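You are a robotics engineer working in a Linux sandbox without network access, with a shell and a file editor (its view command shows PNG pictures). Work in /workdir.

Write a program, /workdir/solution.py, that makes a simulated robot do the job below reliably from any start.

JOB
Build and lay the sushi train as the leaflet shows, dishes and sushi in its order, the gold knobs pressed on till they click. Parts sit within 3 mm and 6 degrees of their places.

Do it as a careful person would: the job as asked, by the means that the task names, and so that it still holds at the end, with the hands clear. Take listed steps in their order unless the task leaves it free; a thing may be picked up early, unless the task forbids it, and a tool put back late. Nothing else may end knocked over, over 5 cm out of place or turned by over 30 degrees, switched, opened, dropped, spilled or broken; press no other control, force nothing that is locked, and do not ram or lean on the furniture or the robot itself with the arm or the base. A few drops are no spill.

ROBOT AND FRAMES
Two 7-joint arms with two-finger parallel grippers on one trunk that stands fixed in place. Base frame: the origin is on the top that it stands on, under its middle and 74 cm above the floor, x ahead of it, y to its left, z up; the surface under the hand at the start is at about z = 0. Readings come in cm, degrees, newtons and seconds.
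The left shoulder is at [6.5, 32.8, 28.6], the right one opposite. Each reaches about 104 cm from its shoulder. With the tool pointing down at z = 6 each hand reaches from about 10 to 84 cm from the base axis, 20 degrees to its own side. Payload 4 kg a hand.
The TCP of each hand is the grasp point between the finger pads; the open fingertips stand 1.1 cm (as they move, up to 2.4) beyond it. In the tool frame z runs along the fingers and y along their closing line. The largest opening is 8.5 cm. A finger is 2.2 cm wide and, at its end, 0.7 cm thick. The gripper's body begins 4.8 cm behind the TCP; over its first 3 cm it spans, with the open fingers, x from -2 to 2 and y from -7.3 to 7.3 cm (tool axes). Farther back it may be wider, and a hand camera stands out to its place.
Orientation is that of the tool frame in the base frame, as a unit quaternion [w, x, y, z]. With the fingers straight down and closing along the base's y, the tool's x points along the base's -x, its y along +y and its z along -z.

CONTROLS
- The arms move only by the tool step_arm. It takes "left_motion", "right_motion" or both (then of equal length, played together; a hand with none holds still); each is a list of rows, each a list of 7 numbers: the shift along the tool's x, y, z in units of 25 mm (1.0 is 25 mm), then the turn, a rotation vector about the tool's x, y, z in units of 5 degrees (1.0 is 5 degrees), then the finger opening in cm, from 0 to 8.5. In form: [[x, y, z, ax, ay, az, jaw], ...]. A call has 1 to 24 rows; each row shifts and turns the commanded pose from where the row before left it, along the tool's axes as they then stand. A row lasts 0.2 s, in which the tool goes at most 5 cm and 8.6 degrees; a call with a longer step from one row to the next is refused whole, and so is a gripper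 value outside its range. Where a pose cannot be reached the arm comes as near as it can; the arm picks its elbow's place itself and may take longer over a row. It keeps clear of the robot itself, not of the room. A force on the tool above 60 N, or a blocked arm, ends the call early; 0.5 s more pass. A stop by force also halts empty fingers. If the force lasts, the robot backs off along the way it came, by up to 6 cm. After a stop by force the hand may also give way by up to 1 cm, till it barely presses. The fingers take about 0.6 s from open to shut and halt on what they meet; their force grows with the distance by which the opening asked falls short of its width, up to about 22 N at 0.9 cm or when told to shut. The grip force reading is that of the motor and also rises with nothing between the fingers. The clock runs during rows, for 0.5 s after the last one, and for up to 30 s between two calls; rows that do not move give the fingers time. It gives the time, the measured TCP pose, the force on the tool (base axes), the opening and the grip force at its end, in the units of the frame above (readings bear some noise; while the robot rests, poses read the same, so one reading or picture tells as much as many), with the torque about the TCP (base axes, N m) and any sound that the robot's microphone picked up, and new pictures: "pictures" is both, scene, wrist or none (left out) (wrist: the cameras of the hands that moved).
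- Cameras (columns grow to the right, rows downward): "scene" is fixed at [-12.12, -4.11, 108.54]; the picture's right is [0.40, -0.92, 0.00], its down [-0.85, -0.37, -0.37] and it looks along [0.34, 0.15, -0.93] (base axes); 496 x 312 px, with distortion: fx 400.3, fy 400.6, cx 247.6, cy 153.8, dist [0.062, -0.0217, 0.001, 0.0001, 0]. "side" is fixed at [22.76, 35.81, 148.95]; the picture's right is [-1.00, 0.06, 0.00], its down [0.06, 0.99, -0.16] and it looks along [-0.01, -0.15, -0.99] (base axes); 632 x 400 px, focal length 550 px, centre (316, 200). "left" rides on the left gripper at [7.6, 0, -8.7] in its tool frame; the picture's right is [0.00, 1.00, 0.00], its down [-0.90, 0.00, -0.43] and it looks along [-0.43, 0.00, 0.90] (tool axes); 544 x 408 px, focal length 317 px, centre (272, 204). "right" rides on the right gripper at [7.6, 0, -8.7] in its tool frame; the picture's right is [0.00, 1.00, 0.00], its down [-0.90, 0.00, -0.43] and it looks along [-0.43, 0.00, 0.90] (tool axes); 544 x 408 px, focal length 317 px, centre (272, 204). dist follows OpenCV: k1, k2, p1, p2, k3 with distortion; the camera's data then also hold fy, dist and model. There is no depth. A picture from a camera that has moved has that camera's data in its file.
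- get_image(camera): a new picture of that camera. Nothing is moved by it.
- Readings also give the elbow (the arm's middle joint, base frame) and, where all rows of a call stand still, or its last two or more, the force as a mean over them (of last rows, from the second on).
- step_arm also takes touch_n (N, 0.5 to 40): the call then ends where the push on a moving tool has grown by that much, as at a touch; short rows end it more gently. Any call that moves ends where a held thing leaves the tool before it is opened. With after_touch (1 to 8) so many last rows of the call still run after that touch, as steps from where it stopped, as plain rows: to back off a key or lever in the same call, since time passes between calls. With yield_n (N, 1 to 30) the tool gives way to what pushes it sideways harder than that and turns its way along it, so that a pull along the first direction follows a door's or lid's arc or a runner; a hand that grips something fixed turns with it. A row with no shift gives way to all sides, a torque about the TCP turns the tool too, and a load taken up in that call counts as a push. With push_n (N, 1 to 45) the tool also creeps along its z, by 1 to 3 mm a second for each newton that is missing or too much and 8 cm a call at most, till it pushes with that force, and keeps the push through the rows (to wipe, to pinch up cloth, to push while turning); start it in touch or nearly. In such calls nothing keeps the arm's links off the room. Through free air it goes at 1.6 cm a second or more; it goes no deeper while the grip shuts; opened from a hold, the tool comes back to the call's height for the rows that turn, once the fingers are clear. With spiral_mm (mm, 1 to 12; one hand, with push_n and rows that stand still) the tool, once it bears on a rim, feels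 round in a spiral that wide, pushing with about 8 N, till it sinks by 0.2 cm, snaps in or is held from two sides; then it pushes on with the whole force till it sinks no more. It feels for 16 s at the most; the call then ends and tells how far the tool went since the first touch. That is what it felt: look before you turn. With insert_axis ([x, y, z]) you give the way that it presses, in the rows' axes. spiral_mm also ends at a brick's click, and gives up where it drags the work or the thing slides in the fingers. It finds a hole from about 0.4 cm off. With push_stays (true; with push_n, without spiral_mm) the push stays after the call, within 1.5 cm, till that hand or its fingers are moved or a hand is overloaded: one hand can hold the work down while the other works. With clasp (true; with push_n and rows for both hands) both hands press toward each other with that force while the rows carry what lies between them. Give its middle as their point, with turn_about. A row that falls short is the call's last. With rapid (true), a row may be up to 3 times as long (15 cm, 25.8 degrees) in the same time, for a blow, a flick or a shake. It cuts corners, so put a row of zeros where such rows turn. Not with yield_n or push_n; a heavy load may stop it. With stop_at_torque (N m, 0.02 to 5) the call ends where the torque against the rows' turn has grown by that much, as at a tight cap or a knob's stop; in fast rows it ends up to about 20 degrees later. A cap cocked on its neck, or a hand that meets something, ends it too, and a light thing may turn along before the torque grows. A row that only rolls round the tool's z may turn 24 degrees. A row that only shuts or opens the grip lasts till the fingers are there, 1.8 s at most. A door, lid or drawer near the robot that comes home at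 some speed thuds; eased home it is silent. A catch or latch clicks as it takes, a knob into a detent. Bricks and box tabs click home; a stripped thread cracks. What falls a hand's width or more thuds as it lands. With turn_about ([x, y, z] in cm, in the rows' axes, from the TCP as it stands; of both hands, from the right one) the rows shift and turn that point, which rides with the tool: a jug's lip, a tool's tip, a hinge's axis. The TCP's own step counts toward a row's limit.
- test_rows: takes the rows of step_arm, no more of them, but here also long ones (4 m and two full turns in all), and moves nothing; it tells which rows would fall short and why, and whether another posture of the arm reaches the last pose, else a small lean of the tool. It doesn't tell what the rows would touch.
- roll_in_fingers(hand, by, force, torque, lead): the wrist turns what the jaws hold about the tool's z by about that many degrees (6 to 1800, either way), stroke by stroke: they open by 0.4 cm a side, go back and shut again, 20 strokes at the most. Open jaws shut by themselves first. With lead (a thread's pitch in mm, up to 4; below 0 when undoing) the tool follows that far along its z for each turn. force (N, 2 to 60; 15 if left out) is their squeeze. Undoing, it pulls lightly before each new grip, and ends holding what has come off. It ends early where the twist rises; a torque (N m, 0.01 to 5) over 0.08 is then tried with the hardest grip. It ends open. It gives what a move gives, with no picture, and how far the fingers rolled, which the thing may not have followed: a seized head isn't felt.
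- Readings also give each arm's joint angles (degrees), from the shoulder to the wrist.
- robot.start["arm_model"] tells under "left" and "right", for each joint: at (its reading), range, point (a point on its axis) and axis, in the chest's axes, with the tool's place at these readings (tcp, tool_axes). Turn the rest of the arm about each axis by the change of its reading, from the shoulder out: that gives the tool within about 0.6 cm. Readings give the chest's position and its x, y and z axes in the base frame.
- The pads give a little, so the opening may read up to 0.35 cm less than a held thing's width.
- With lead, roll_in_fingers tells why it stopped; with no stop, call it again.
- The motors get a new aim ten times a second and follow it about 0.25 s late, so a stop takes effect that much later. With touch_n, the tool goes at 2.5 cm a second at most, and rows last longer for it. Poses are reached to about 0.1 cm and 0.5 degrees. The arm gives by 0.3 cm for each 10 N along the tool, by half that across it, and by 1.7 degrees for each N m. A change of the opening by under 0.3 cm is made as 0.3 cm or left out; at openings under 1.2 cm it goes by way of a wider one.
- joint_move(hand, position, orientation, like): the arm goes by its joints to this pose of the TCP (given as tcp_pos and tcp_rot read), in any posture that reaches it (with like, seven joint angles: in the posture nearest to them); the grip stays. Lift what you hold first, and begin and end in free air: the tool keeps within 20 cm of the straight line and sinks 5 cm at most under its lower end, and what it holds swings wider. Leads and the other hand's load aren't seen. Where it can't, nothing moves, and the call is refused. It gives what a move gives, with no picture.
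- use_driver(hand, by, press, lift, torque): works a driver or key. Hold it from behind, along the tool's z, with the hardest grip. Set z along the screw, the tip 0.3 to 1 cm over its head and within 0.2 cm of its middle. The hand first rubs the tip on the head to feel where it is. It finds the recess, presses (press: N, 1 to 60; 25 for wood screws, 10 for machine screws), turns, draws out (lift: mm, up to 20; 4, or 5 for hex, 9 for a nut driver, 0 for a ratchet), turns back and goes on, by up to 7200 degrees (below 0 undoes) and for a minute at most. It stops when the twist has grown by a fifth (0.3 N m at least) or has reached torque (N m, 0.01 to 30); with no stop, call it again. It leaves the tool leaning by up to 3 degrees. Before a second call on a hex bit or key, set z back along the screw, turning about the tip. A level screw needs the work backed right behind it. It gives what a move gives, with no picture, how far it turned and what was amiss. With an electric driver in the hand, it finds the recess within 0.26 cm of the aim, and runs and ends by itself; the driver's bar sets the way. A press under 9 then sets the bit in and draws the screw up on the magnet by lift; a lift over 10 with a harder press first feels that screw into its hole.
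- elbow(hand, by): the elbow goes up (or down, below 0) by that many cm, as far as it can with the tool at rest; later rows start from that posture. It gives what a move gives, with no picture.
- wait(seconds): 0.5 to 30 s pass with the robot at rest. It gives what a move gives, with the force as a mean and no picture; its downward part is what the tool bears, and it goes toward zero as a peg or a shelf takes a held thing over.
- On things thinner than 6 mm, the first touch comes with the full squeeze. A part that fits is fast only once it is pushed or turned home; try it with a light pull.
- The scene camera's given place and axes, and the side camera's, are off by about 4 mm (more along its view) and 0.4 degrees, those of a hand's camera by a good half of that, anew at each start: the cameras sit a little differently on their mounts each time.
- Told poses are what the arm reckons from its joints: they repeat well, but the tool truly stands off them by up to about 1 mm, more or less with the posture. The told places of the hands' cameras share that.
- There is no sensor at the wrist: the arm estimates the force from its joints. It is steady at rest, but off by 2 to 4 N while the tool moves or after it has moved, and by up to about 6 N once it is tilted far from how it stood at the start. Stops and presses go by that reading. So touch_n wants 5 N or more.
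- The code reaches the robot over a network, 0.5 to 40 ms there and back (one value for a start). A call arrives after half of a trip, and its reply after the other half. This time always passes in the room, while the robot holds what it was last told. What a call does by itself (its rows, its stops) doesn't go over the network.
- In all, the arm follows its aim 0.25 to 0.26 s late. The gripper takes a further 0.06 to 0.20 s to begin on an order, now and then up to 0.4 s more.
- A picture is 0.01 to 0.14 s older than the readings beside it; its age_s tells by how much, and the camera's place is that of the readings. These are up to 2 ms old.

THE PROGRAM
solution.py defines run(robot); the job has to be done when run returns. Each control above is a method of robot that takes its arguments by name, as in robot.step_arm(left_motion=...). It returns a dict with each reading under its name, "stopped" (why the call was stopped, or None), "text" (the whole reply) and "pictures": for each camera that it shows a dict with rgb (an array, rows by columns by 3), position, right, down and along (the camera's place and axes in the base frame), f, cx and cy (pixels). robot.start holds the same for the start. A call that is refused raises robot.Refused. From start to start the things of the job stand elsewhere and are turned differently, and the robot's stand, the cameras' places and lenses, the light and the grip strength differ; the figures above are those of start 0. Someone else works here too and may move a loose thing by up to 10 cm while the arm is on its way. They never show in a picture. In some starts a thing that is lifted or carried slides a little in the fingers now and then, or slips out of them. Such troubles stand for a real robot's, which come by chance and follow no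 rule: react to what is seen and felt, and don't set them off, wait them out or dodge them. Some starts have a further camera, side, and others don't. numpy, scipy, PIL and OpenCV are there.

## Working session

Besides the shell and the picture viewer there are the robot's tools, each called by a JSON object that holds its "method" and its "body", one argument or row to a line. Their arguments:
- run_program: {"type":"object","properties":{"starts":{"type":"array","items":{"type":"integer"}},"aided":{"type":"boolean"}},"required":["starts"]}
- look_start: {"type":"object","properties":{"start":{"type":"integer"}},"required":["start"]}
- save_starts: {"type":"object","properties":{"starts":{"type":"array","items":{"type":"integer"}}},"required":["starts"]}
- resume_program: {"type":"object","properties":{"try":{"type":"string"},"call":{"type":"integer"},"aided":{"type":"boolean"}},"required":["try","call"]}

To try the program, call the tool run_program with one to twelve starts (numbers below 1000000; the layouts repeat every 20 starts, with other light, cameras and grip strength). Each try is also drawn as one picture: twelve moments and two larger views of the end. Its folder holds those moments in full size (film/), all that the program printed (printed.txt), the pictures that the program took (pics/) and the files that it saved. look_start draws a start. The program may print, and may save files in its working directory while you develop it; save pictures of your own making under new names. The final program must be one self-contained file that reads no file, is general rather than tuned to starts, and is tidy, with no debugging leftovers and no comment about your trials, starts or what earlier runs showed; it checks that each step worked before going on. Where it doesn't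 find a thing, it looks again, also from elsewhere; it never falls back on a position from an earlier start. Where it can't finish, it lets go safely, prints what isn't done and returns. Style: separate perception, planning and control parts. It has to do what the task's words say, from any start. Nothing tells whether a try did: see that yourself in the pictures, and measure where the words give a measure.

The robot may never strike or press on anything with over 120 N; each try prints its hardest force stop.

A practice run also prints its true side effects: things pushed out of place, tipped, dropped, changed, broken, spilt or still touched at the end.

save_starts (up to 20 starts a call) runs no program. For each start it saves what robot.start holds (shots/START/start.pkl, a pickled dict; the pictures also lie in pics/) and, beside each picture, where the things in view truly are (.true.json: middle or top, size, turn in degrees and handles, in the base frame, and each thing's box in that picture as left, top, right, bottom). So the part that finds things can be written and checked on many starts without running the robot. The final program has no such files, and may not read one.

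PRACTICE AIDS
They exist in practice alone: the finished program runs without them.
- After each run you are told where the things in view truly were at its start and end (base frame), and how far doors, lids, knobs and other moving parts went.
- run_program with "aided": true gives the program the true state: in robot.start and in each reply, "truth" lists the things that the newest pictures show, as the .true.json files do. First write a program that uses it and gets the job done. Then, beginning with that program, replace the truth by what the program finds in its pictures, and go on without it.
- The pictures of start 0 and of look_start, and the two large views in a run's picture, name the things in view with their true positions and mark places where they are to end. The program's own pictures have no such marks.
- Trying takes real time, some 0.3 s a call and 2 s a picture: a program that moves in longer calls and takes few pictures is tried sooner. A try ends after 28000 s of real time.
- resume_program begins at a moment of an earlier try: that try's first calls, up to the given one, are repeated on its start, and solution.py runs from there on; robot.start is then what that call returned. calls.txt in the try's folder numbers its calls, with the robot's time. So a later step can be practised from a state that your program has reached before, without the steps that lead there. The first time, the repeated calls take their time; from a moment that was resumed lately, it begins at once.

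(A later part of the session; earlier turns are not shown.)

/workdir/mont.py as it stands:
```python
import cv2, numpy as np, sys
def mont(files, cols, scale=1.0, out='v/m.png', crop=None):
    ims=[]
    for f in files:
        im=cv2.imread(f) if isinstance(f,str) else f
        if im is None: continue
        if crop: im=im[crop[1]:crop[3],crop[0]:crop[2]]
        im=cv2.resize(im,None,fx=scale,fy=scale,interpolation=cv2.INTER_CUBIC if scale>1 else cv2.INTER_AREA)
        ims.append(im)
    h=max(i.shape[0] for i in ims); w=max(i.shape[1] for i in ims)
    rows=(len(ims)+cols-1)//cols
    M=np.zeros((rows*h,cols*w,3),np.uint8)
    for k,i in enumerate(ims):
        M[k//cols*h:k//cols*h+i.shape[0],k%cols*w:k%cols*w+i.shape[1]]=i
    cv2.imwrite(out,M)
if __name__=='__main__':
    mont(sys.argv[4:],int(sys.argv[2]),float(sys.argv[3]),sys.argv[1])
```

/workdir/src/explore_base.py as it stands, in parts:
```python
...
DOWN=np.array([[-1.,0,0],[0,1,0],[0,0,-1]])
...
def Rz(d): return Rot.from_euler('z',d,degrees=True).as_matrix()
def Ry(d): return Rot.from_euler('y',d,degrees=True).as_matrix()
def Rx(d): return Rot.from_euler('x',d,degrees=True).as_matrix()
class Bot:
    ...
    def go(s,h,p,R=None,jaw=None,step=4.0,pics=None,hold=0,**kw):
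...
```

{"method": "run_program", "body": {
  "starts": [0],
  "aided": true
}}

```text
start 0: the program ran to its end; ended at 39 s after 23 calls; force stops 0; side effects: none; picture: runs/002_start0/film.png
truly, at the start (base frame, cm): mini soy flask middle [22.0, 12.5, 3.5], turned 50.0 degrees; sign post middle [36.8, 40.5, 7.1], turned -90.0 degrees; red post sleeve middle [40.2, 43.0, 3.2], turned 179.0 degrees; sign post middle [36.8, 34.3, 7.1], turned -90.0 degrees; red post sleeve middle [33.7, 44.8, 3.2], turned 67.0 degrees; slip-on sushi sign middle [46.1, 43.0, 4.0], turned -104.0 degrees; red footed dish middle [31.9, -26.0, 2.4], turned 104.0 degrees; egg nigiri middle [38.8, -21.7, 2.5], turned -145.0 degrees; blue footed dish middle [17.5, -0.4, 1.1], turned -70.0 degrees; carrot nigiri middle [46.7, -7.0, 2.5], turned 169.0 degrees; white footed dish middle [37.8, -14.7, 2.4], turned -131.0 degrees; seaweed roll middle [48.4, -28.8, 2.5], turned -65.0 degrees; green footed dish middle [24.3, -14.0, 2.4], turned -7.0 degrees; beetroot nigiri middle [43.9, -16.0, 2.5], turned -13.0 degrees; black footed dish middle [18.1, -18.9, 1.7], turned -149.0 degrees; cucumber nigiri middle [43.5, -28.9, 2.5], turned 76.0 degrees
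truly, at the end (base frame, cm): mini soy flask middle [22.0, 12.5, 3.5], turned 50.0 degrees; sign post middle [36.8, 40.5, 7.1], turned -90.0 degrees; red post sleeve middle [40.2, 43.0, 3.2], turned 179.0 degrees; sign post middle [36.8, 34.3, 7.1], turned -90.0 degrees; red post sleeve middle [33.7, 44.8, 3.2], turned 67.0 degrees; slip-on sushi sign middle [46.1, 43.0, 4.0], turned -104.0 degrees; red footed dish middle [31.9, -26.0, 2.4], turned 104.0 degrees; egg nigiri middle [38.8, -21.7, 2.5], turned -145.0 degrees; blue footed dish middle [17.5, -0.4, 1.1], turned -70.0 degrees; carrot nigiri middle [46.7, -7.0, 2.5], turned 169.0 degrees; white footed dish middle [37.8, -14.7, 2.4], turned -131.0 degrees; seaweed roll middle [48.4, -28.8, 2.5], turned -65.0 degrees; green footed dish middle [24.3, -14.0, 2.4], turned -7.0 degrees; beetroot nigiri middle [43.9, -16.0, 2.5], turned -13.0 degrees; black footed dish middle [18.1, -18.9, 1.7], turned -149.0 degrees; cucumber nigiri middle [43.5, -28.9, 2.5], turned 76.0 degrees
4, 0.0, 0.977, 0.002]
right_contact_force: [0.6, -2.3, 1.7]
right_torque: [0.13, 0.03, 0.17]
right_grip_width: 8.53
right_gripper_force: 0.0
right_joint angles: [39.6, 18.2, -21.6, 88.5, 30.9, 64.4, 109.5]
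right_elbow: [16.3, -25.2, 68.61]
right joints allow a turn about the tool's z of: [360.0, -70.0]
chest position: [0.0, 0.01, 28.59]
chest axes: [[1.0, 0.0, 0.0], [0.0, 1.0, 0.0], [0.0, 0.0, 1.0]]
right [59.14 -8.   30.06] -> [59.07, -7.89, 30.24] [0.217, 0.0, 0.976, 0.0] [2.0, -1.1, 0.1] 8.53 6.8
right [59.14  2.   30.06] -> [59.18, 1.89, 29.98] [0.217, 0.0, 0.976, 0.0] [0.4, -1.5, 0.6] 8.53 8.8
right [59.14 12.   30.06] -> [59.09, 11.97, 29.91] [0.217, 0.0, 0.976, -0.002] [1.1, -1.9, -0.6] 8.53 9.9
right [54.14 -8.   21.06] -> [54.28, -7.82, 21.07] [0.217, 0.0, 0.976, 0.0] [-0.4, -2.0, 0.6] 8.53 12.4
right [54.14  2.   21.06] -> [54.05, 1.85, 21.22] [0.217, 0.0, 0.976, 0.0] [0.4, -1.9, 0.1] 8.53 14.3
right [54.14 12.   21.06] -> [54.17, 12.02, 21.03] [0.217, 0.0, 0.976, -0.001] [1.2, -2.0, 0.5] 8.53 15.4
right [49.14 -8.   13.06] -> [49.2, -8.0, 12.98] [0.215, -0.001, 0.977, 0.0] [1.2, -0.8, 1.2] 8.53 18.1
right [49.14  2.   13.06] -> [49.11, 2.09, 13.07] [0.215, -0.001, 0.977, -0.001] [0.9, -1.1, 1.0] 8.53 19.3
right [49.14 12.   13.06] -> [49.2, 11.78, 13.25] [0.218, 0.004, 0.976, 0.002] [1.2, -1.2, 0.0] 8.53 21.2
right [30  0 25] -> [30.02, -0.04, 25.0] [0.001, -0.003, 1.0, 0.002] [0.1, -1.0, 0.0] 8.53 23.3
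right [36.13  5.   22.88] -> [36.09, 5.07, 22.81] [-0.221, -0.001, 0.975, -0.003] [-1.2, -0.3, 0.2] 8.53 25.4
right [36.13 -3.   12.88] -> [36.06, -3.0, 12.81] [-0.222, 0.002, 0.975, 0.002] [-1.4, -0.2, 0.4] 8.53 26.9
right [36.13  5.   12.88] -> [36.12, 4.99, 12.87] [-0.221, 0.002, 0.975, -0.001] [-1.0, -0.7, -0.5] 8.53 28.0
right [36.13 13.   12.88] -> [36.05, 13.06, 12.9] [-0.222, -0.002, 0.975, -0.001] [-0.7, -0.8, 1.0] 8.53 29.2
right [27.43  5.   13.46] -> [27.53, 4.94, 13.41] [0.005, -0.001, 1.0, 0.002] [0.5, -0.1, 0.1] 8.53 30.6
right [22.43  5.   12.86] -> [22.41, 5.03, 12.9] [0.17, 0.003, 0.985, -0.001] [0.5, -1.2, 0.6] 8.53 31.9
right [ 30 -25  30] -> [30.09, -24.84, 30.04] [0.001, -0.001, 1.0, 0.0] [-1.0, -1.0, 0.9] 8.53 35.0
left [33.85 37.   17.88] -> [33.78, 36.94, 17.9] [-0.001, 0.0, 1.0, 0.0] [-0.4, 0.0, -0.5] 8.53 36.5
left [27.16 37.   18.07] -> [29.12, 36.98, 18.02] [0.123, -0.001, 0.992, 0.0] [-0.6, 0.4, 0.9] 8.53 37.7
left [45.   40.   18.91] -> [45.04, 40.04, 18.82] [-0.217, -0.002, 0.976, 0.001] [3.0, 1.9, -1.9] 8.53 39.4
```

```bash
cd /workdir; ls runs/002_start0 runs/002_start0/pics; cat runs/002_start0/calls.txt | head -30; head -30 runs/002_start0/printed.txt; P=runs/002_start0/pics; python3 mont.py v/m.png 1 2.5 $(ls $P/*right.png | sed -n 2p)
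```

```text
runs/002_start0:
calls.txt
film
film.png
pics
printed.txt
solution.py

runs/002_start0/pics:
000_left.json
000_left.png
000_right.json
000_right.png
000_scene.json
000_scene.png
000_side.json
000_side.png
003_right.json
003_right.png
004_right.json
004_right.png
006_right.json
006_right.png
007_right.json
007_right.png
008_right.json
008_right.png
010_right.json
010_right.png
011_right.json
011_right.png
012_right.json
012_right.png
014_right.json
014_right.png
015_right.json
015_right.png
018_right.json
018_right.png
019_right.json
019_right.png
020_right.json
020_right.png
021_right.json
021_right.png
023_right.json
023_right.png
024_right.json
024_right.png
027_left.json
027_left.png
028_left.json
028_left.png
029_left.json
029_left.png
1 1.2 s step_arm
2 2.5 s step_arm
3 4.5 s step_arm
4 6.8 s step_arm
5 8.8 s step_arm
6 9.9 s step_arm
7 12.4 s step_arm
8 14.3 s step_arm
9 15.4 s step_arm
10 18.1 s step_arm
11 19.3 s step_arm
12 21.2 s step_arm
13 23.3 s step_arm
14 25.4 s step_arm
15 26.9 s step_arm
16 28.0 s step_arm
17 29.2 s step_arm
18 30.6 s step_arm
19 31.9 s step_arm
20 35.0 s step_arm
21 36.5 s step_arm
22 37.7 s step_arm
23 39.4 s step_arm
left [30 36 32] -> [29.98, 36.01, 32.01] [0.003, 0.001, 1.0, -0.001] [-0.4, 0.1, -1.3] 8.53 1.2
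right [36 -5 30] -> [35.91, -5.02, 29.98] [0.001, 0.0, 1.0, 0.0] [0.6, -0.9, -0.7] 8.53 2.5
right [42.8   2.   32.25] -> [42.91, 1.93, 32.24] [0.214, 0.0, 0.977, 0.002] [0.6, -2.3, 1.7] 8.53 4.5
clock: 4.5
left_tcp_pos: [29.99, 36.02, 32.02]
left_tcp_rot: [0.001, 0.001, 1.0, 0.0]
left_contact_force: [0.1, 0.2, -1.2]
left_torque: [-0.01, 0.15, 0.03]
left_grip_width: 8.53
left_gripper_force: 0.1
left_joint angles: [92.3, -37.9, 54.1, 113.4, 29.9, 90.9, 135.8]
left_elbow: [7.8, 58.41, 62.12]
right_tcp_pos: [42.91, 1.93, 32.24]
right_tcp_rot: [0.214, 0.0, 0.977, 0.002]
right_contact_force: [0.6, -2.3, 1.7]
right_torque: [0.13, 0.03, 0.17]
right_grip_width: 8.53
right_gripper_force: 0.0
right_joint angles: [39.6, 18.2, -21.6, 88.5, 30.9, 64.4, 109.5]
right_elbow: [16.3, -25.2, 68.61]
right joints allow a turn about the tool's z of: [360.0, -70.0]
chest position: [0.0, 0.01, 28.59]
chest axes: [[1.0, 0.0, 0.0], [0.0, 1.0, 0.0], [0.0, 0.0, 1.0]]
right [59.14 -8.   30.06] -> [59.07, -7.89, 30.24] [0.217, 0.0, 0.976, 0.0] [2.0, -1.1, 0.1] 8.53 6.8
right [59.14  2.   30.06] -> [59.18, 1.89, 29.98] [0.217, 0.0, 0.976, 0.0] [0.4, -1.5, 0.6] 8.53 8.8
right [59.14 12.   30.06] -> [59.09, 11.97, 29.91] [0.217, 0.0, 0.976, -0.002] [1.1, -1.9, -0.6] 8.53 9.9
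right [54.14 -8.   21.06] -> [54.28, -7.82, 21.07] [0.217, 0.0, 0.976, 0.0] [-0.4, -2.0, 0.6] 8.53 12.4
right [54.14  2.   21.06] -> [54.05, 1.85, 21.22] [0.217, 0.0, 0.976, 0.0] [0.4, -1.9, 0.1] 8.53 14.3
right [54.14 12.   21.06] -> [54.17, 12.02, 21.03] [0.217, 0.0, 0.976, -0.001] [1.2, -2.0, 0.5] 8.53 15.4
right [49.14 -8.   13.06] -> [49.2, -8.0, 12.98] [0.215, -0.001, 0.977, 0.0] [1.2, -0.8, 1.2] 8.53 18.1
```

```bash
cd /workdir; python3 - <<'E'
import cv2
from mont import mont
P='runs/002_start0/pics/'
ims=[cv2.imread(P+f'{n:03d}_right.png')[::-1,::-1][100:] for n in (7,6,4,11,10,8,15,14,12)]
mont(ims,3,1.2,'v/m.png')
mont([cv2.imread(P+'003_right.png')[::-1,::-1]],1,2.0,'v/m2.png')
E
```

```text
(no output)
```

View /workdir/v/m.png

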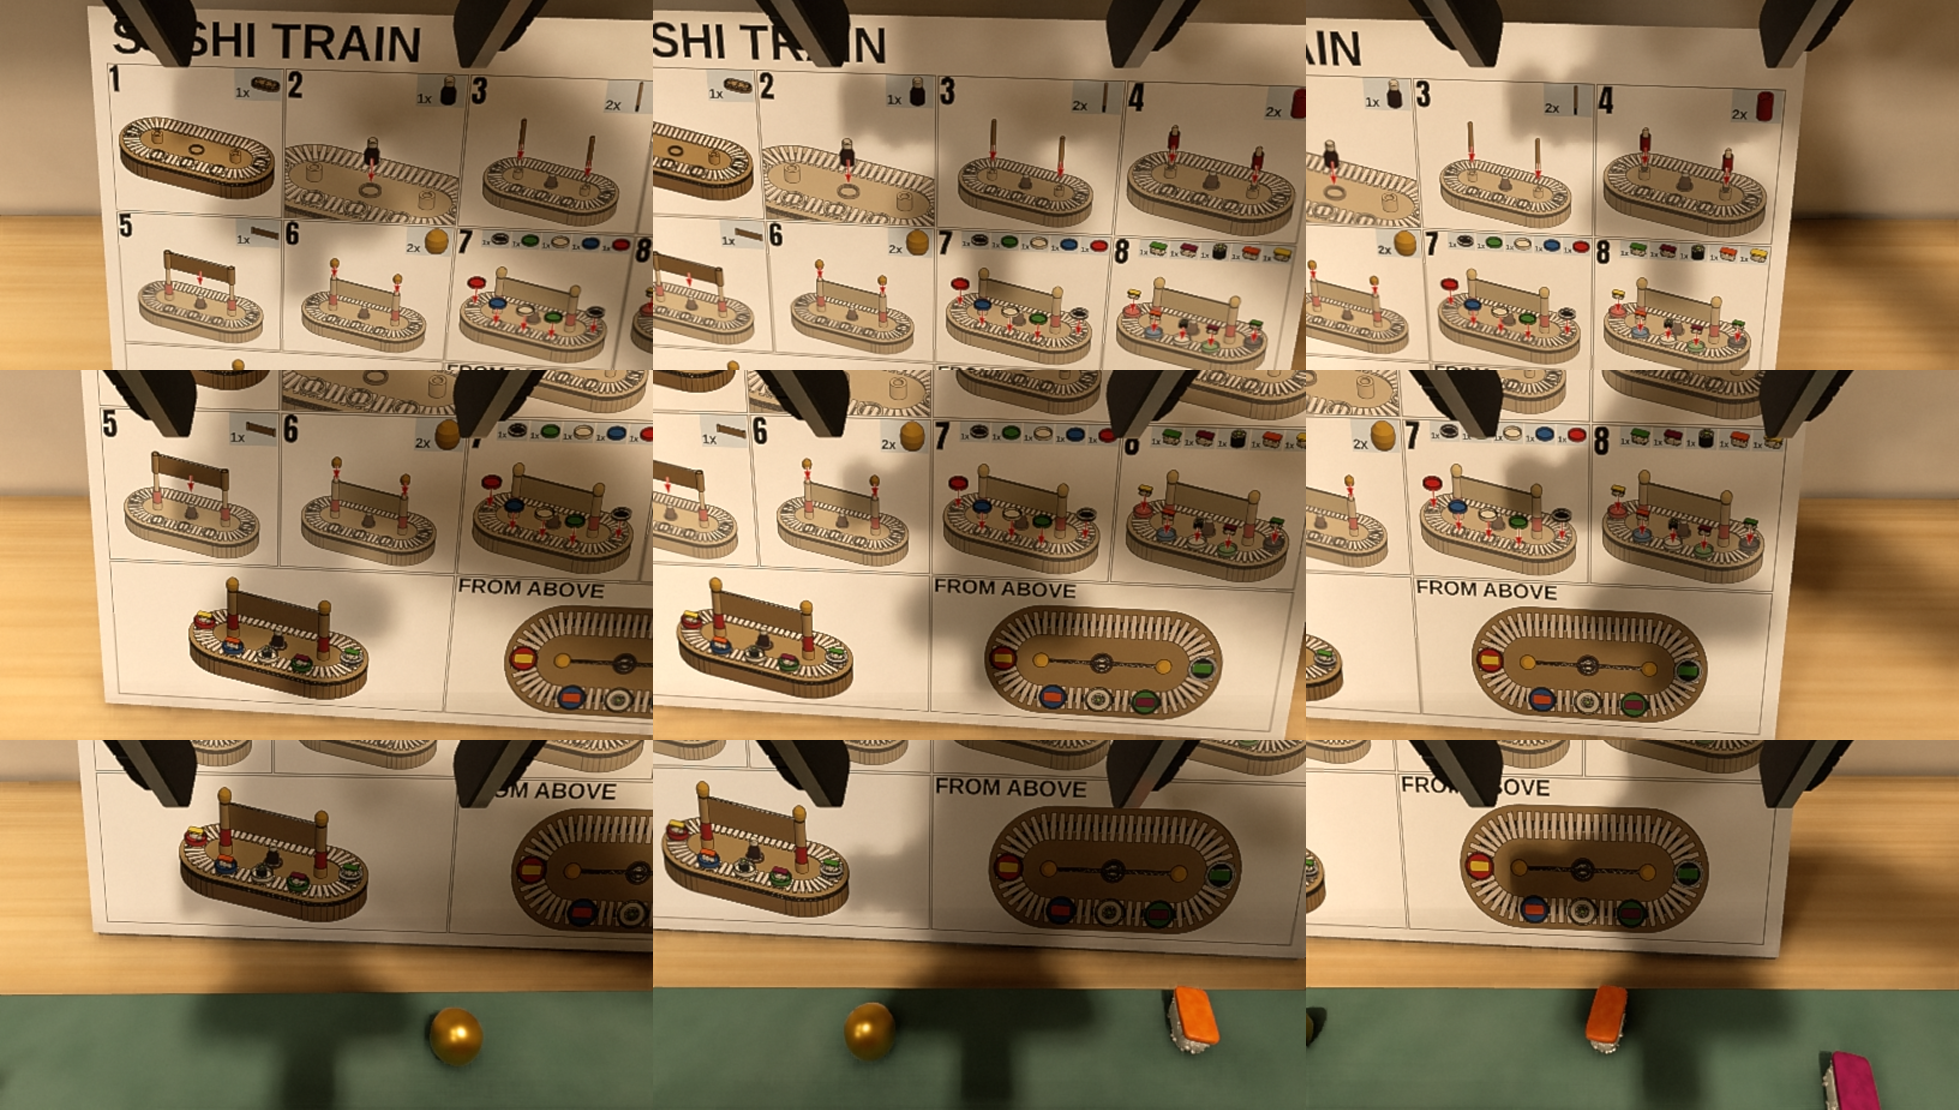

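```bash
cd /workdir; python3 - <<'E'
import cv2
from mont import mont
P='runs/002_start0/pics/'
ims=[cv2.imread(P+f'{n}.png')[::-1,::-1] for n in ('018_right','019_right','021_right','023_right','024_right','027_left')]
mont(ims,3,1.2,'v/m.png')
ims=[cv2.imread(P+f'{n}.png')[::-1,::-1] for n in ('028_left','029_left')]
mont(ims,2,1.6,'v/m2.png')
E
```

```text
(no output)
```

View /workdir/v/m.png

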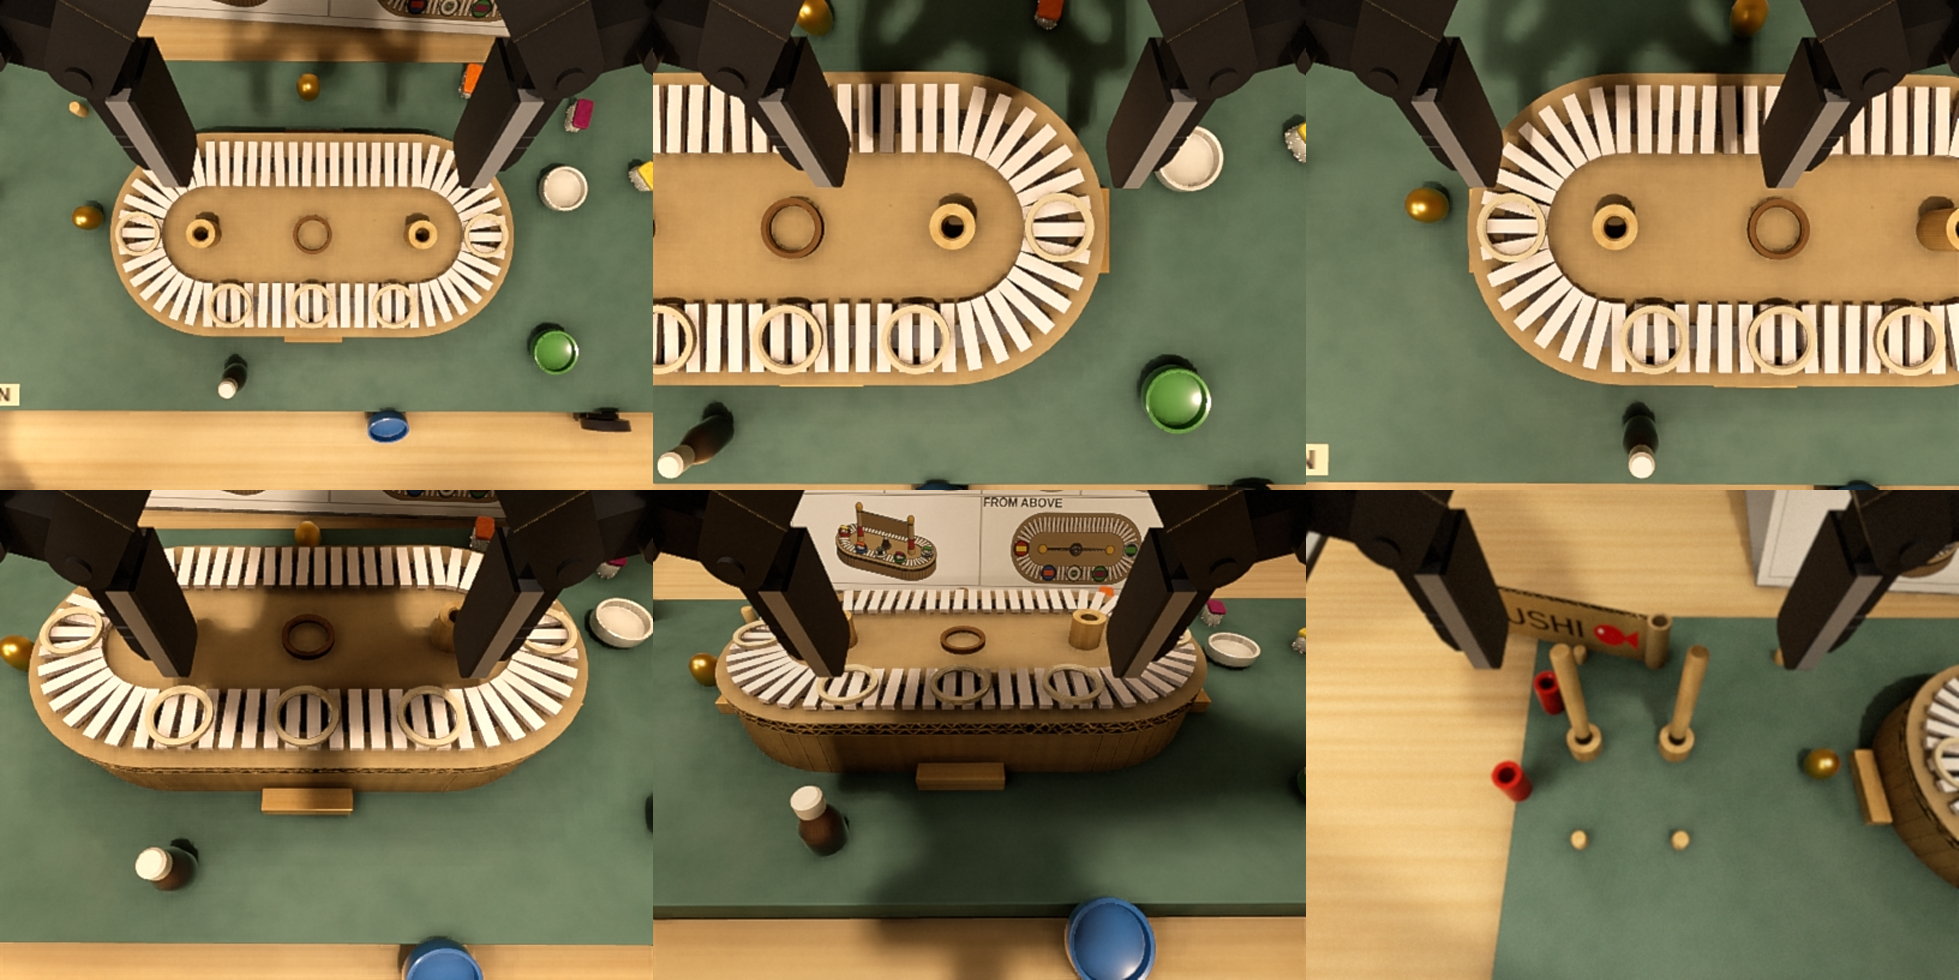

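View /workdir/v/m2.png

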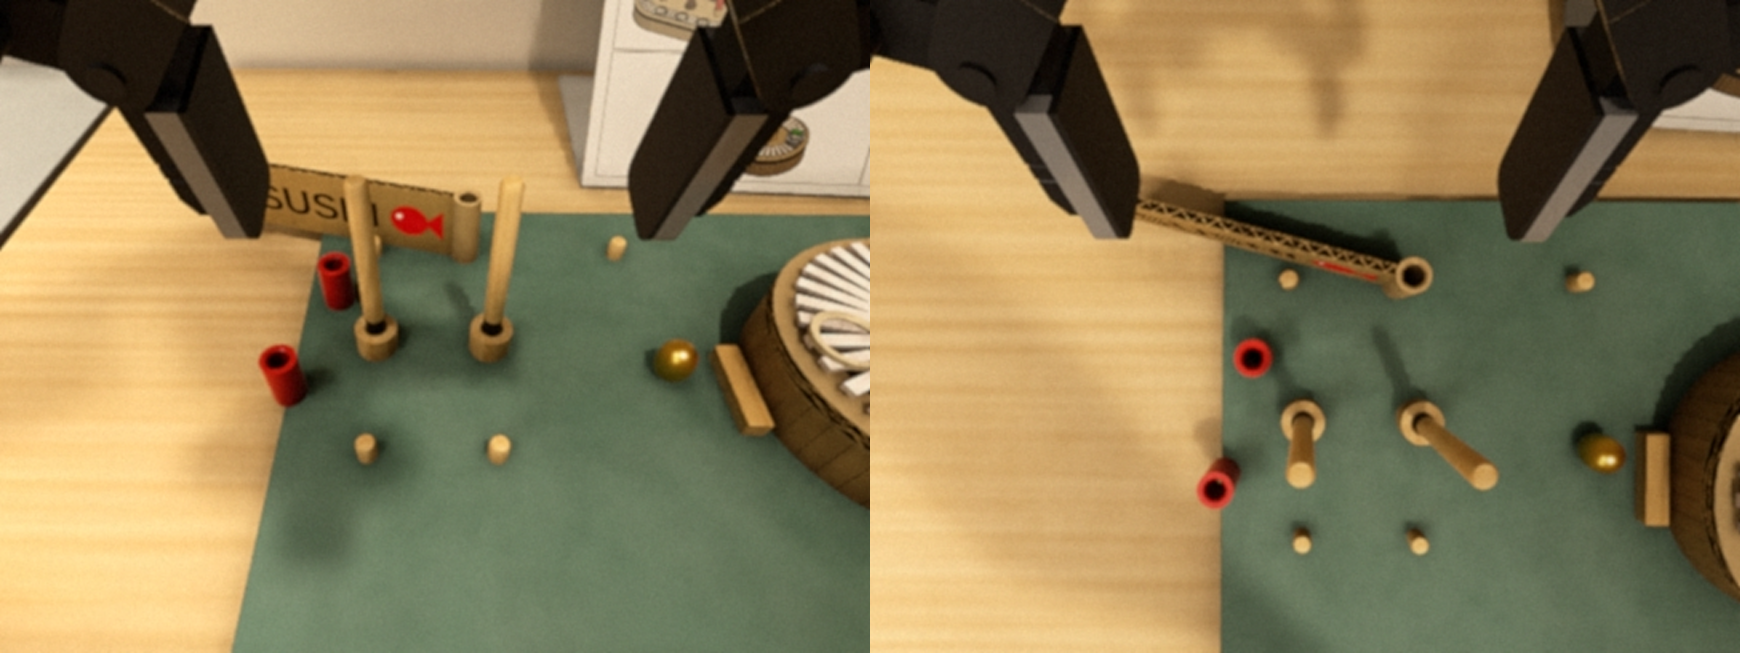

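View /workdir/runs/002_start0/film.png

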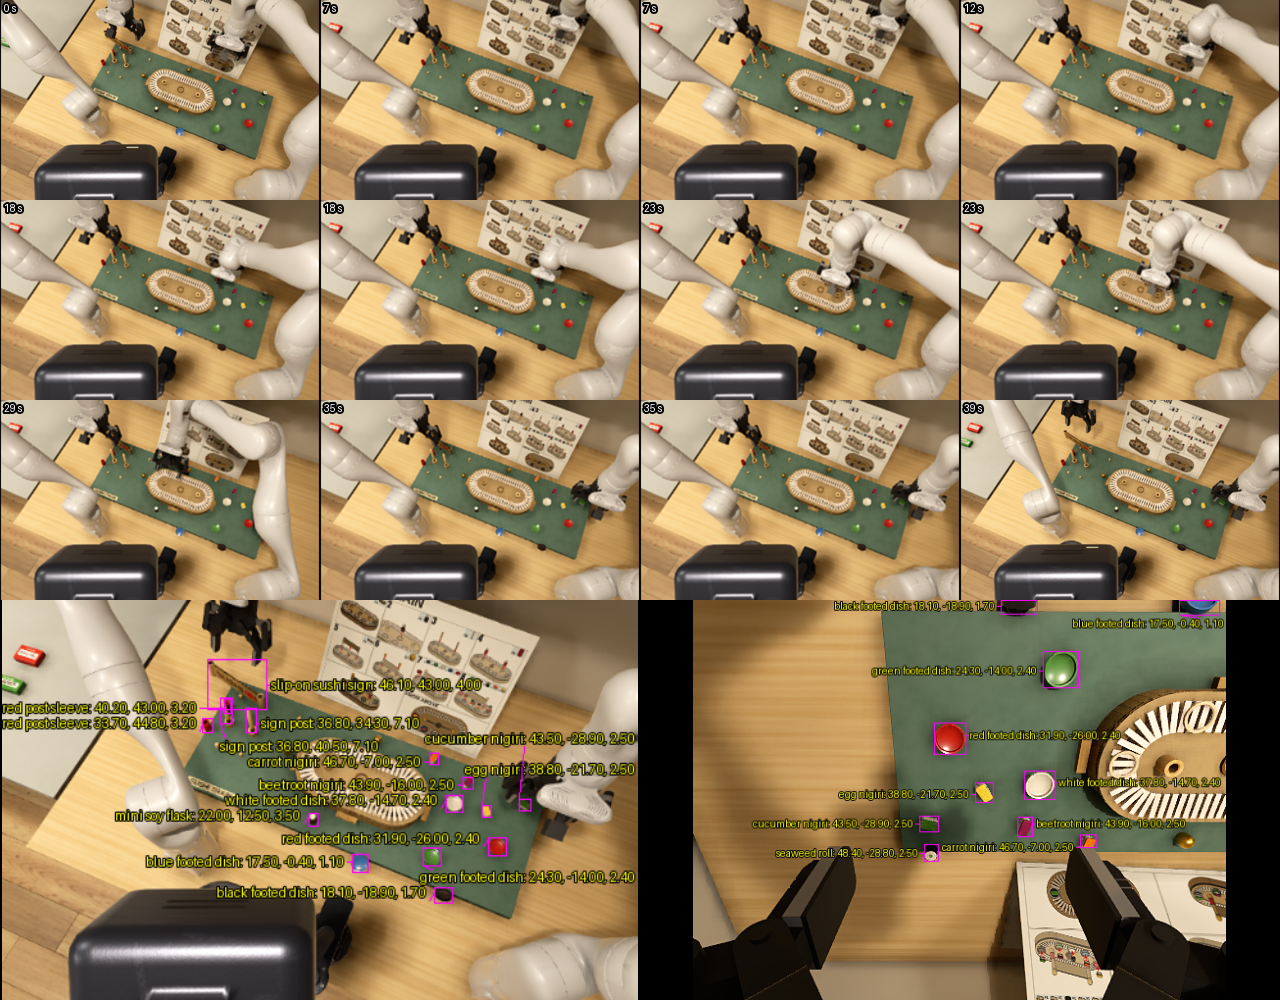

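```bash
cd /workdir; ls runs/002_start0/film; python3 mont.py v/m.png 4 0.9 shots/{1,2,3,4,5,6,7,8,9,10,11,12}/pics/000_left.png
```

```text
00_0s.png
01_7s.png
02_7s.png
03_12s.png
04_18s.png
05_18s.png
06_23s.png
07_23s.png
08_29s.png
09_35s.png
10_35s.png
11_39s.png
```

```bash
cd /workdir; python3 - <<'E'
import pickle,numpy as np,cv2
from scipy.spatial.transform import Rotation as Rot
from mont import mont
np.set_printoptions(precision=2,suppress=True,linewidth=200)
ims=[]
for s in range(20):
    d=pickle.load(open(f'shots/{s}/start.pkl','rb'))
    o=[]
    for h in('left','right'):
        p=d['pictures'][h];q=d[h+'_tcp_rot'];R=Rot.from_quat([*q[1:],q[0]]).as_matrix()
        C=np.stack([p['right'],p['down'],p['along']],1)
        o+=[R.T@(p['position']-d[h+'_tcp_pos']),R.T@p['along'],p['f'],p['cx'],p.get('dist'),p['rgb'].shape[1]]
    print(s,*o)
    ims.append(d['pictures']['right']['rgb'][::-1,::-1,::-1])
mont(ims,5,0.72,'v/m.png')
E
```

```text
0 [ 7.63 -0.04 -8.56] [-0.43 -0.    0.9 ] 316.7 272.0 None 544 [ 7.67 -0.03 -8.65] [-0.43 -0.    0.9 ] 316.7 272.0 None 544
1 [ 7.51  0.02 -8.57] [-0.43 -0.    0.9 ] 316.7 272.0 None 544 [ 7.51 -0.01 -8.64] [-0.43 -0.    0.9 ] 316.7 272.0 None 544
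2 [ 7.62 -0.08 -8.54] [-0.43  0.    0.9 ] 316.7 272.0 None 544 [ 7.66 -0.07 -8.63] [-0.43  0.    0.9 ] 316.7 272.0 None 544
3 [ 7.51 -0.02 -8.57] [-0.43 -0.    0.9 ] 316.7 272.0 None 544 [ 7.47 -0.09 -8.65] [-0.43 -0.    0.9 ] 316.7 272.0 None 544
4 [ 7.6   0.07 -8.54] [-0.43 -0.    0.9 ] 316.7 272.0 None 544 [ 7.56  0.13 -8.63] [-0.43 -0.    0.9 ] 316.7 272.0 None 544
5 [ 7.58 -0.   -8.54] [-0.43  0.    0.9 ] 316.7 272.0 None 544 [ 7.66  0.06 -8.64] [-0.43  0.    0.9 ] 316.7 272.0 None 544
6 [ 7.61 -0.01 -8.55] [-0.43 -0.    0.9 ] 316.7 272.0 None 544 [ 7.63 -0.09 -8.64] [-0.43  0.    0.9 ] 316.7 272.0 None 544
7 [ 7.64  0.02 -8.55] [-0.43  0.    0.9 ] 316.7 272.0 None 544 [ 7.69  0.03 -8.63] [-0.43 -0.    0.9 ] 316.7 272.0 None 544
8 [ 7.55 -0.05 -8.55] [-0.43 -0.    0.9 ] 316.7 272.0 None 544 [ 7.56 -0.08 -8.62] [-0.43 -0.    0.9 ] 316.7 272.0 None 544
9 [ 7.53  0.04 -8.51] [-0.43  0.    0.9 ] 316.7 272.0 None 544 [ 7.5   0.09 -8.65] [-0.43  0.    0.9 ] 316.7 272.0 None 544
10 [ 7.56 -0.03 -8.57] [-0.43 -0.    0.9 ] 316.7 272.0 None 544 [ 7.54 -0.09 -8.64] [-0.43 -0.    0.9 ] 316.7 272.0 None 544
11 [ 7.48  0.   -8.59] [-0.43  0.    0.9 ] 316.7 272.0 None 544 [ 7.48 -0.04 -8.64] [-0.43  0.    0.9 ] 316.7 272.0 None 544
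12 [ 7.65  0.05 -8.57] [-0.43 -0.    0.9 ] 316.7 272.0 None 544 [ 7.68  0.09 -8.63] [-0.43 -0.    0.9 ] 316.7 272.0 None 544
13 [ 7.51  0.05 -8.55] [-0.43 -0.    0.9 ] 316.7 272.0 None 544 [ 7.51  0.08 -8.64] [-0.43 -0.    0.9 ] 316.7 272.0 None 544
14 [ 7.52 -0.03 -8.57] [-0.43  0.    0.9 ] 316.7 272.0 None 544 [ 7.51 -0.02 -8.64] [-0.43 -0.    0.9 ] 316.7 272.0 None 544
15 [ 7.64  0.09 -8.5 ] [-0.43  0.    0.9 ] 316.7 272.0 None 544 [ 7.64  0.1  -8.63] [-0.43 -0.    0.9 ] 316.7 272.0 None 544
16 [ 7.55  0.06 -8.58] [-0.43  0.    0.9 ] 316.7 272.0 None 544 [ 7.55  0.1  -8.65] [-0.43 -0.    0.9 ] 316.7 272.0 None 544
17 [ 7.55 -0.06 -8.55] [-0.43  0.    0.9 ] 316.7 272.0 None 544 [ 7.53 -0.12 -8.63] [-0.43  0.    0.9 ] 316.7 272.0 None 544
18 [ 7.64 -0.06 -8.53] [-0.43 -0.    0.9 ] 316.7 272.0 None 544 [ 7.64 -0.07 -8.61] [-0.43 -0.    0.9 ] 316.7 272.0 None 544
19 [ 7.6  -0.03 -8.58] [-0.43 -0.    0.9 ] 316.7 272.0 None 544 [ 7.63 -0.01 -8.63] [-0.43 -0.    0.9 ] 316.7 272.0 None 544
```

View /workdir/v/m.png

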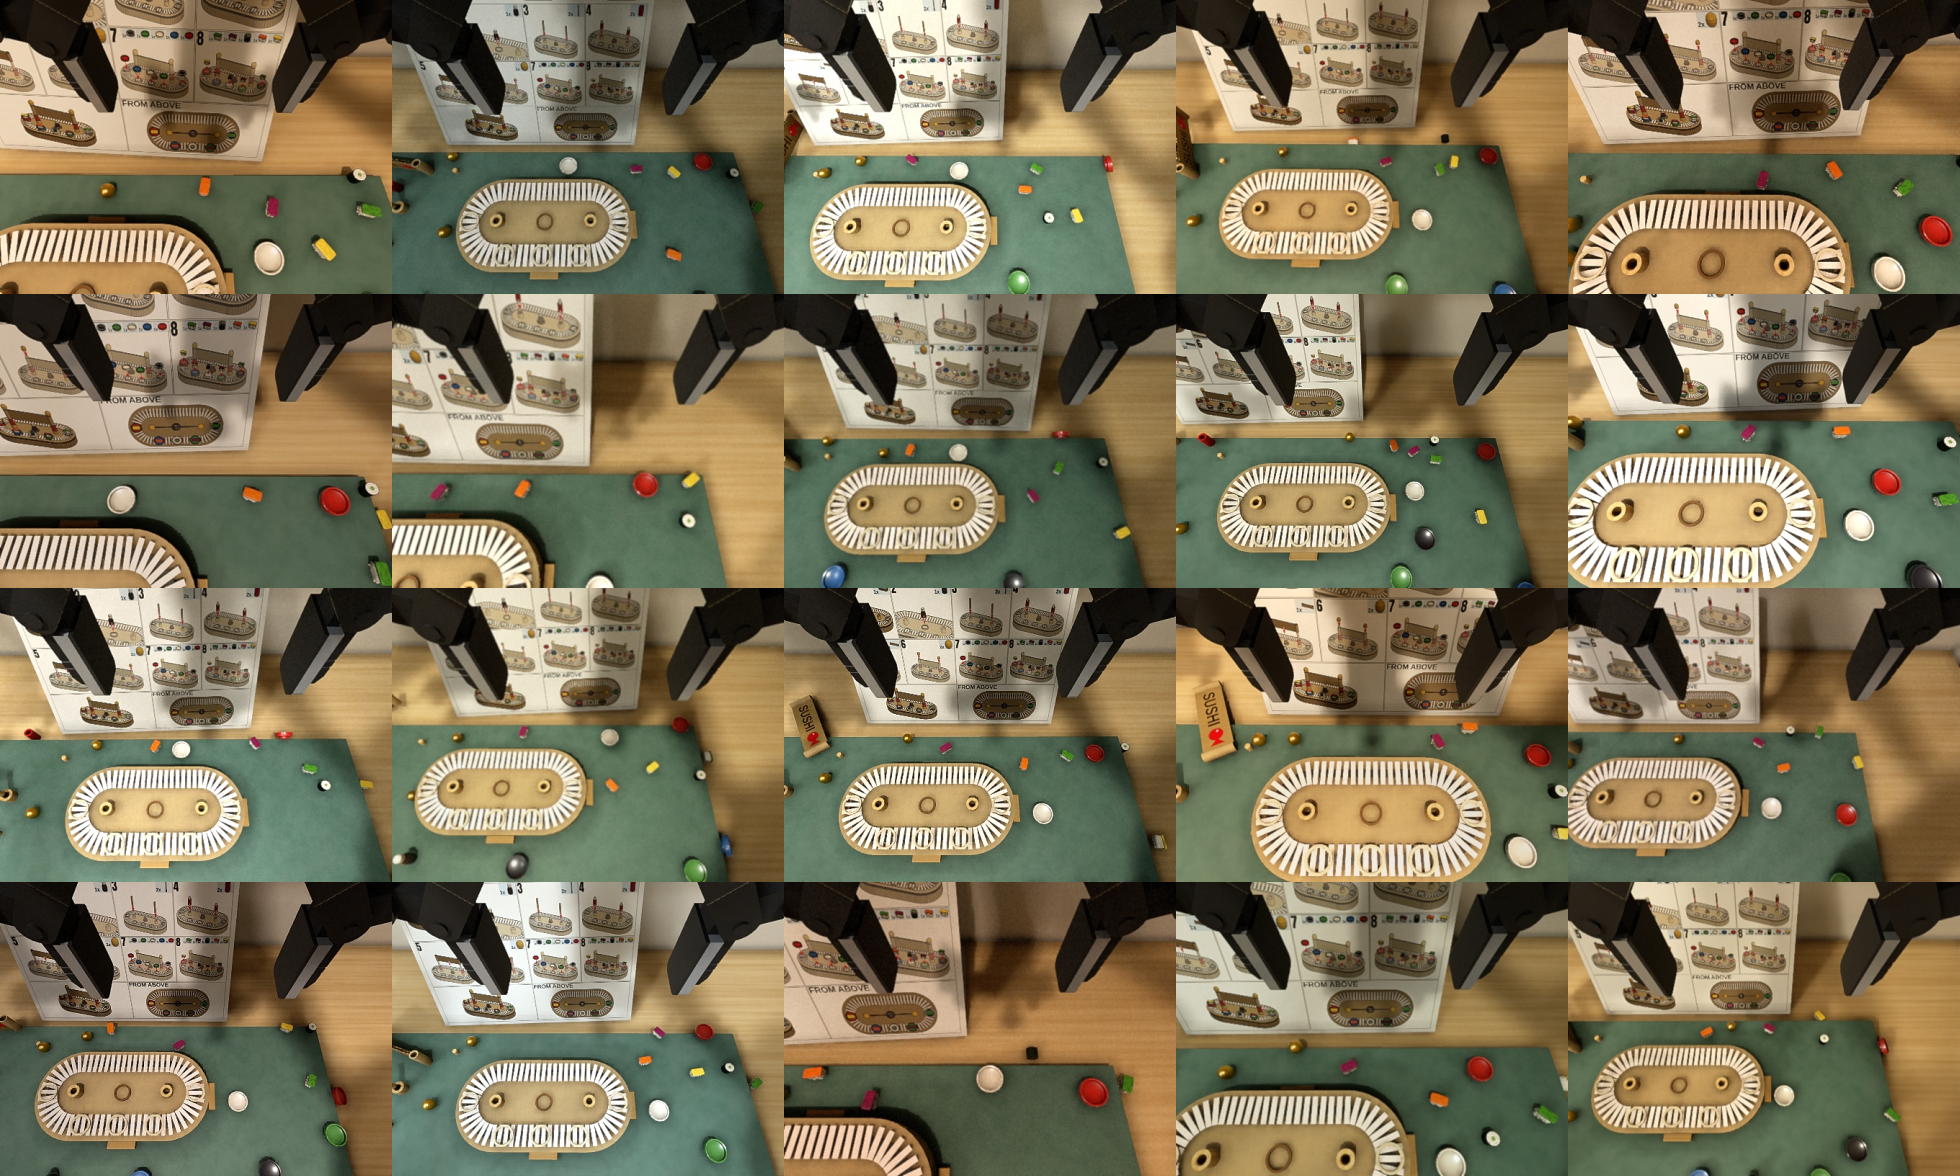

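```bash
cd /workdir
cat >> src/explore_base.py <<'E'
LOG=[]
def keep(b,h,tag):
    r=b.last; p=dict(r['pictures'][h]); p['png']=cv2.imencode('.png',p.pop('rgb'))[1].tobytes()
    p.update(tag=tag,hand=h,tcp=np.array(r[h+'_tcp_pos']),quat=np.array(r[h+'_tcp_rot']),width=r[h+'_grip_width'],truth=r.get('truth'),joints=r[h+'_joint angles'])
    LOG.append(p); pickle.dump(LOG,open('log.pkl','wb'))
E
cat src/explore_base.py > solution.py; cat >> solution.py <<'E'
def run(robot):
    b=Bot(robot)
    b.go('left',[30,40,32],DOWN)
    def look(t,d,yaw,pitch,tag,h='right',roll=0):
        b.look(h,t,d,Rz(yaw)@Ry(pitch)@Rx(roll)@DOWN); 
        b.last=robot.step_arm(**{h+'_motion':[[0,0,0,0,0,0,b.jaw[h]]]},pictures='wrist'); keep(b,h,tag)
    c=[33,5,6]
    for t,d,yaw,pitch in ((c,30,0,25),(c,22,0,25),(c,24,0,0),([33,11,6],18,0,10),([33,-1,6],18,0,10),(c,24,0,-20),(c,24,45,10),(c,26,90,10),([33,11,6],20,90,0),(c,24,135,10),(c,24,180,0),(c,24,90,0),(c,24,0,0),(c,24,-45,10)):
        look(t,d,yaw,pitch,'base')
    b.go('right',[30,-15,25],DOWN)
    # parts
    for t in ([37.8,-14.7,2.4],[38.8,-21.7,2.5],[46,-28.8,2.5],[31.9,-26,2.4]):
        look(t,17,0,25,'part'); look(t,17,0,-20,'part')
    b.go('right',[30,-15,20],DOWN)
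    look([18.1,-18.9,1.7],17,90,10,'part'); look([18.1,-18.9,1.7],18,90,-15,'part')
    b.go('right',[30,-15,22],DOWN)
    look([17.5,-0.4,1.1],18,90,0,'part')
    look([22,12.5,3.5],19,90,-20,'part')
    b.go('right',[30,0,25],DOWN)
    look([46,5,2.5],17,0,25,'part')
    look([46,5,2.5],17,90,-15,'part')
    b.go('right',[40,-10,22],Rz(45)@DOWN)
    b.go('right',[40,-40,18],DOWN)
    for w in (8.5,7,5.5,4.5,3.6,3,2.3,1.8,1.3,0.6,0):
        b.go('right',[40,-42,18],DOWN,jaw=w,hold=4,pics='wrist'); keep(b,'right','finger')
    for w in (0,1.3,2.3,3.6,5.5,8.5):
        b.go('right',[40,-42,3.5],DOWN,jaw=w,hold=3)
        b.go('right',[40,-42,0],DOWN,step=0.2,touch_n=6)
        r=robot.wait(seconds=0.5); print('touch',w,r['right_tcp_pos'],r['right_contact_force'],r['right_grip_width']); b.last=r
    b.go('right',[40,-40,18],DOWN)
    print(b.last['text'])
E
```

```text
(no output)
```

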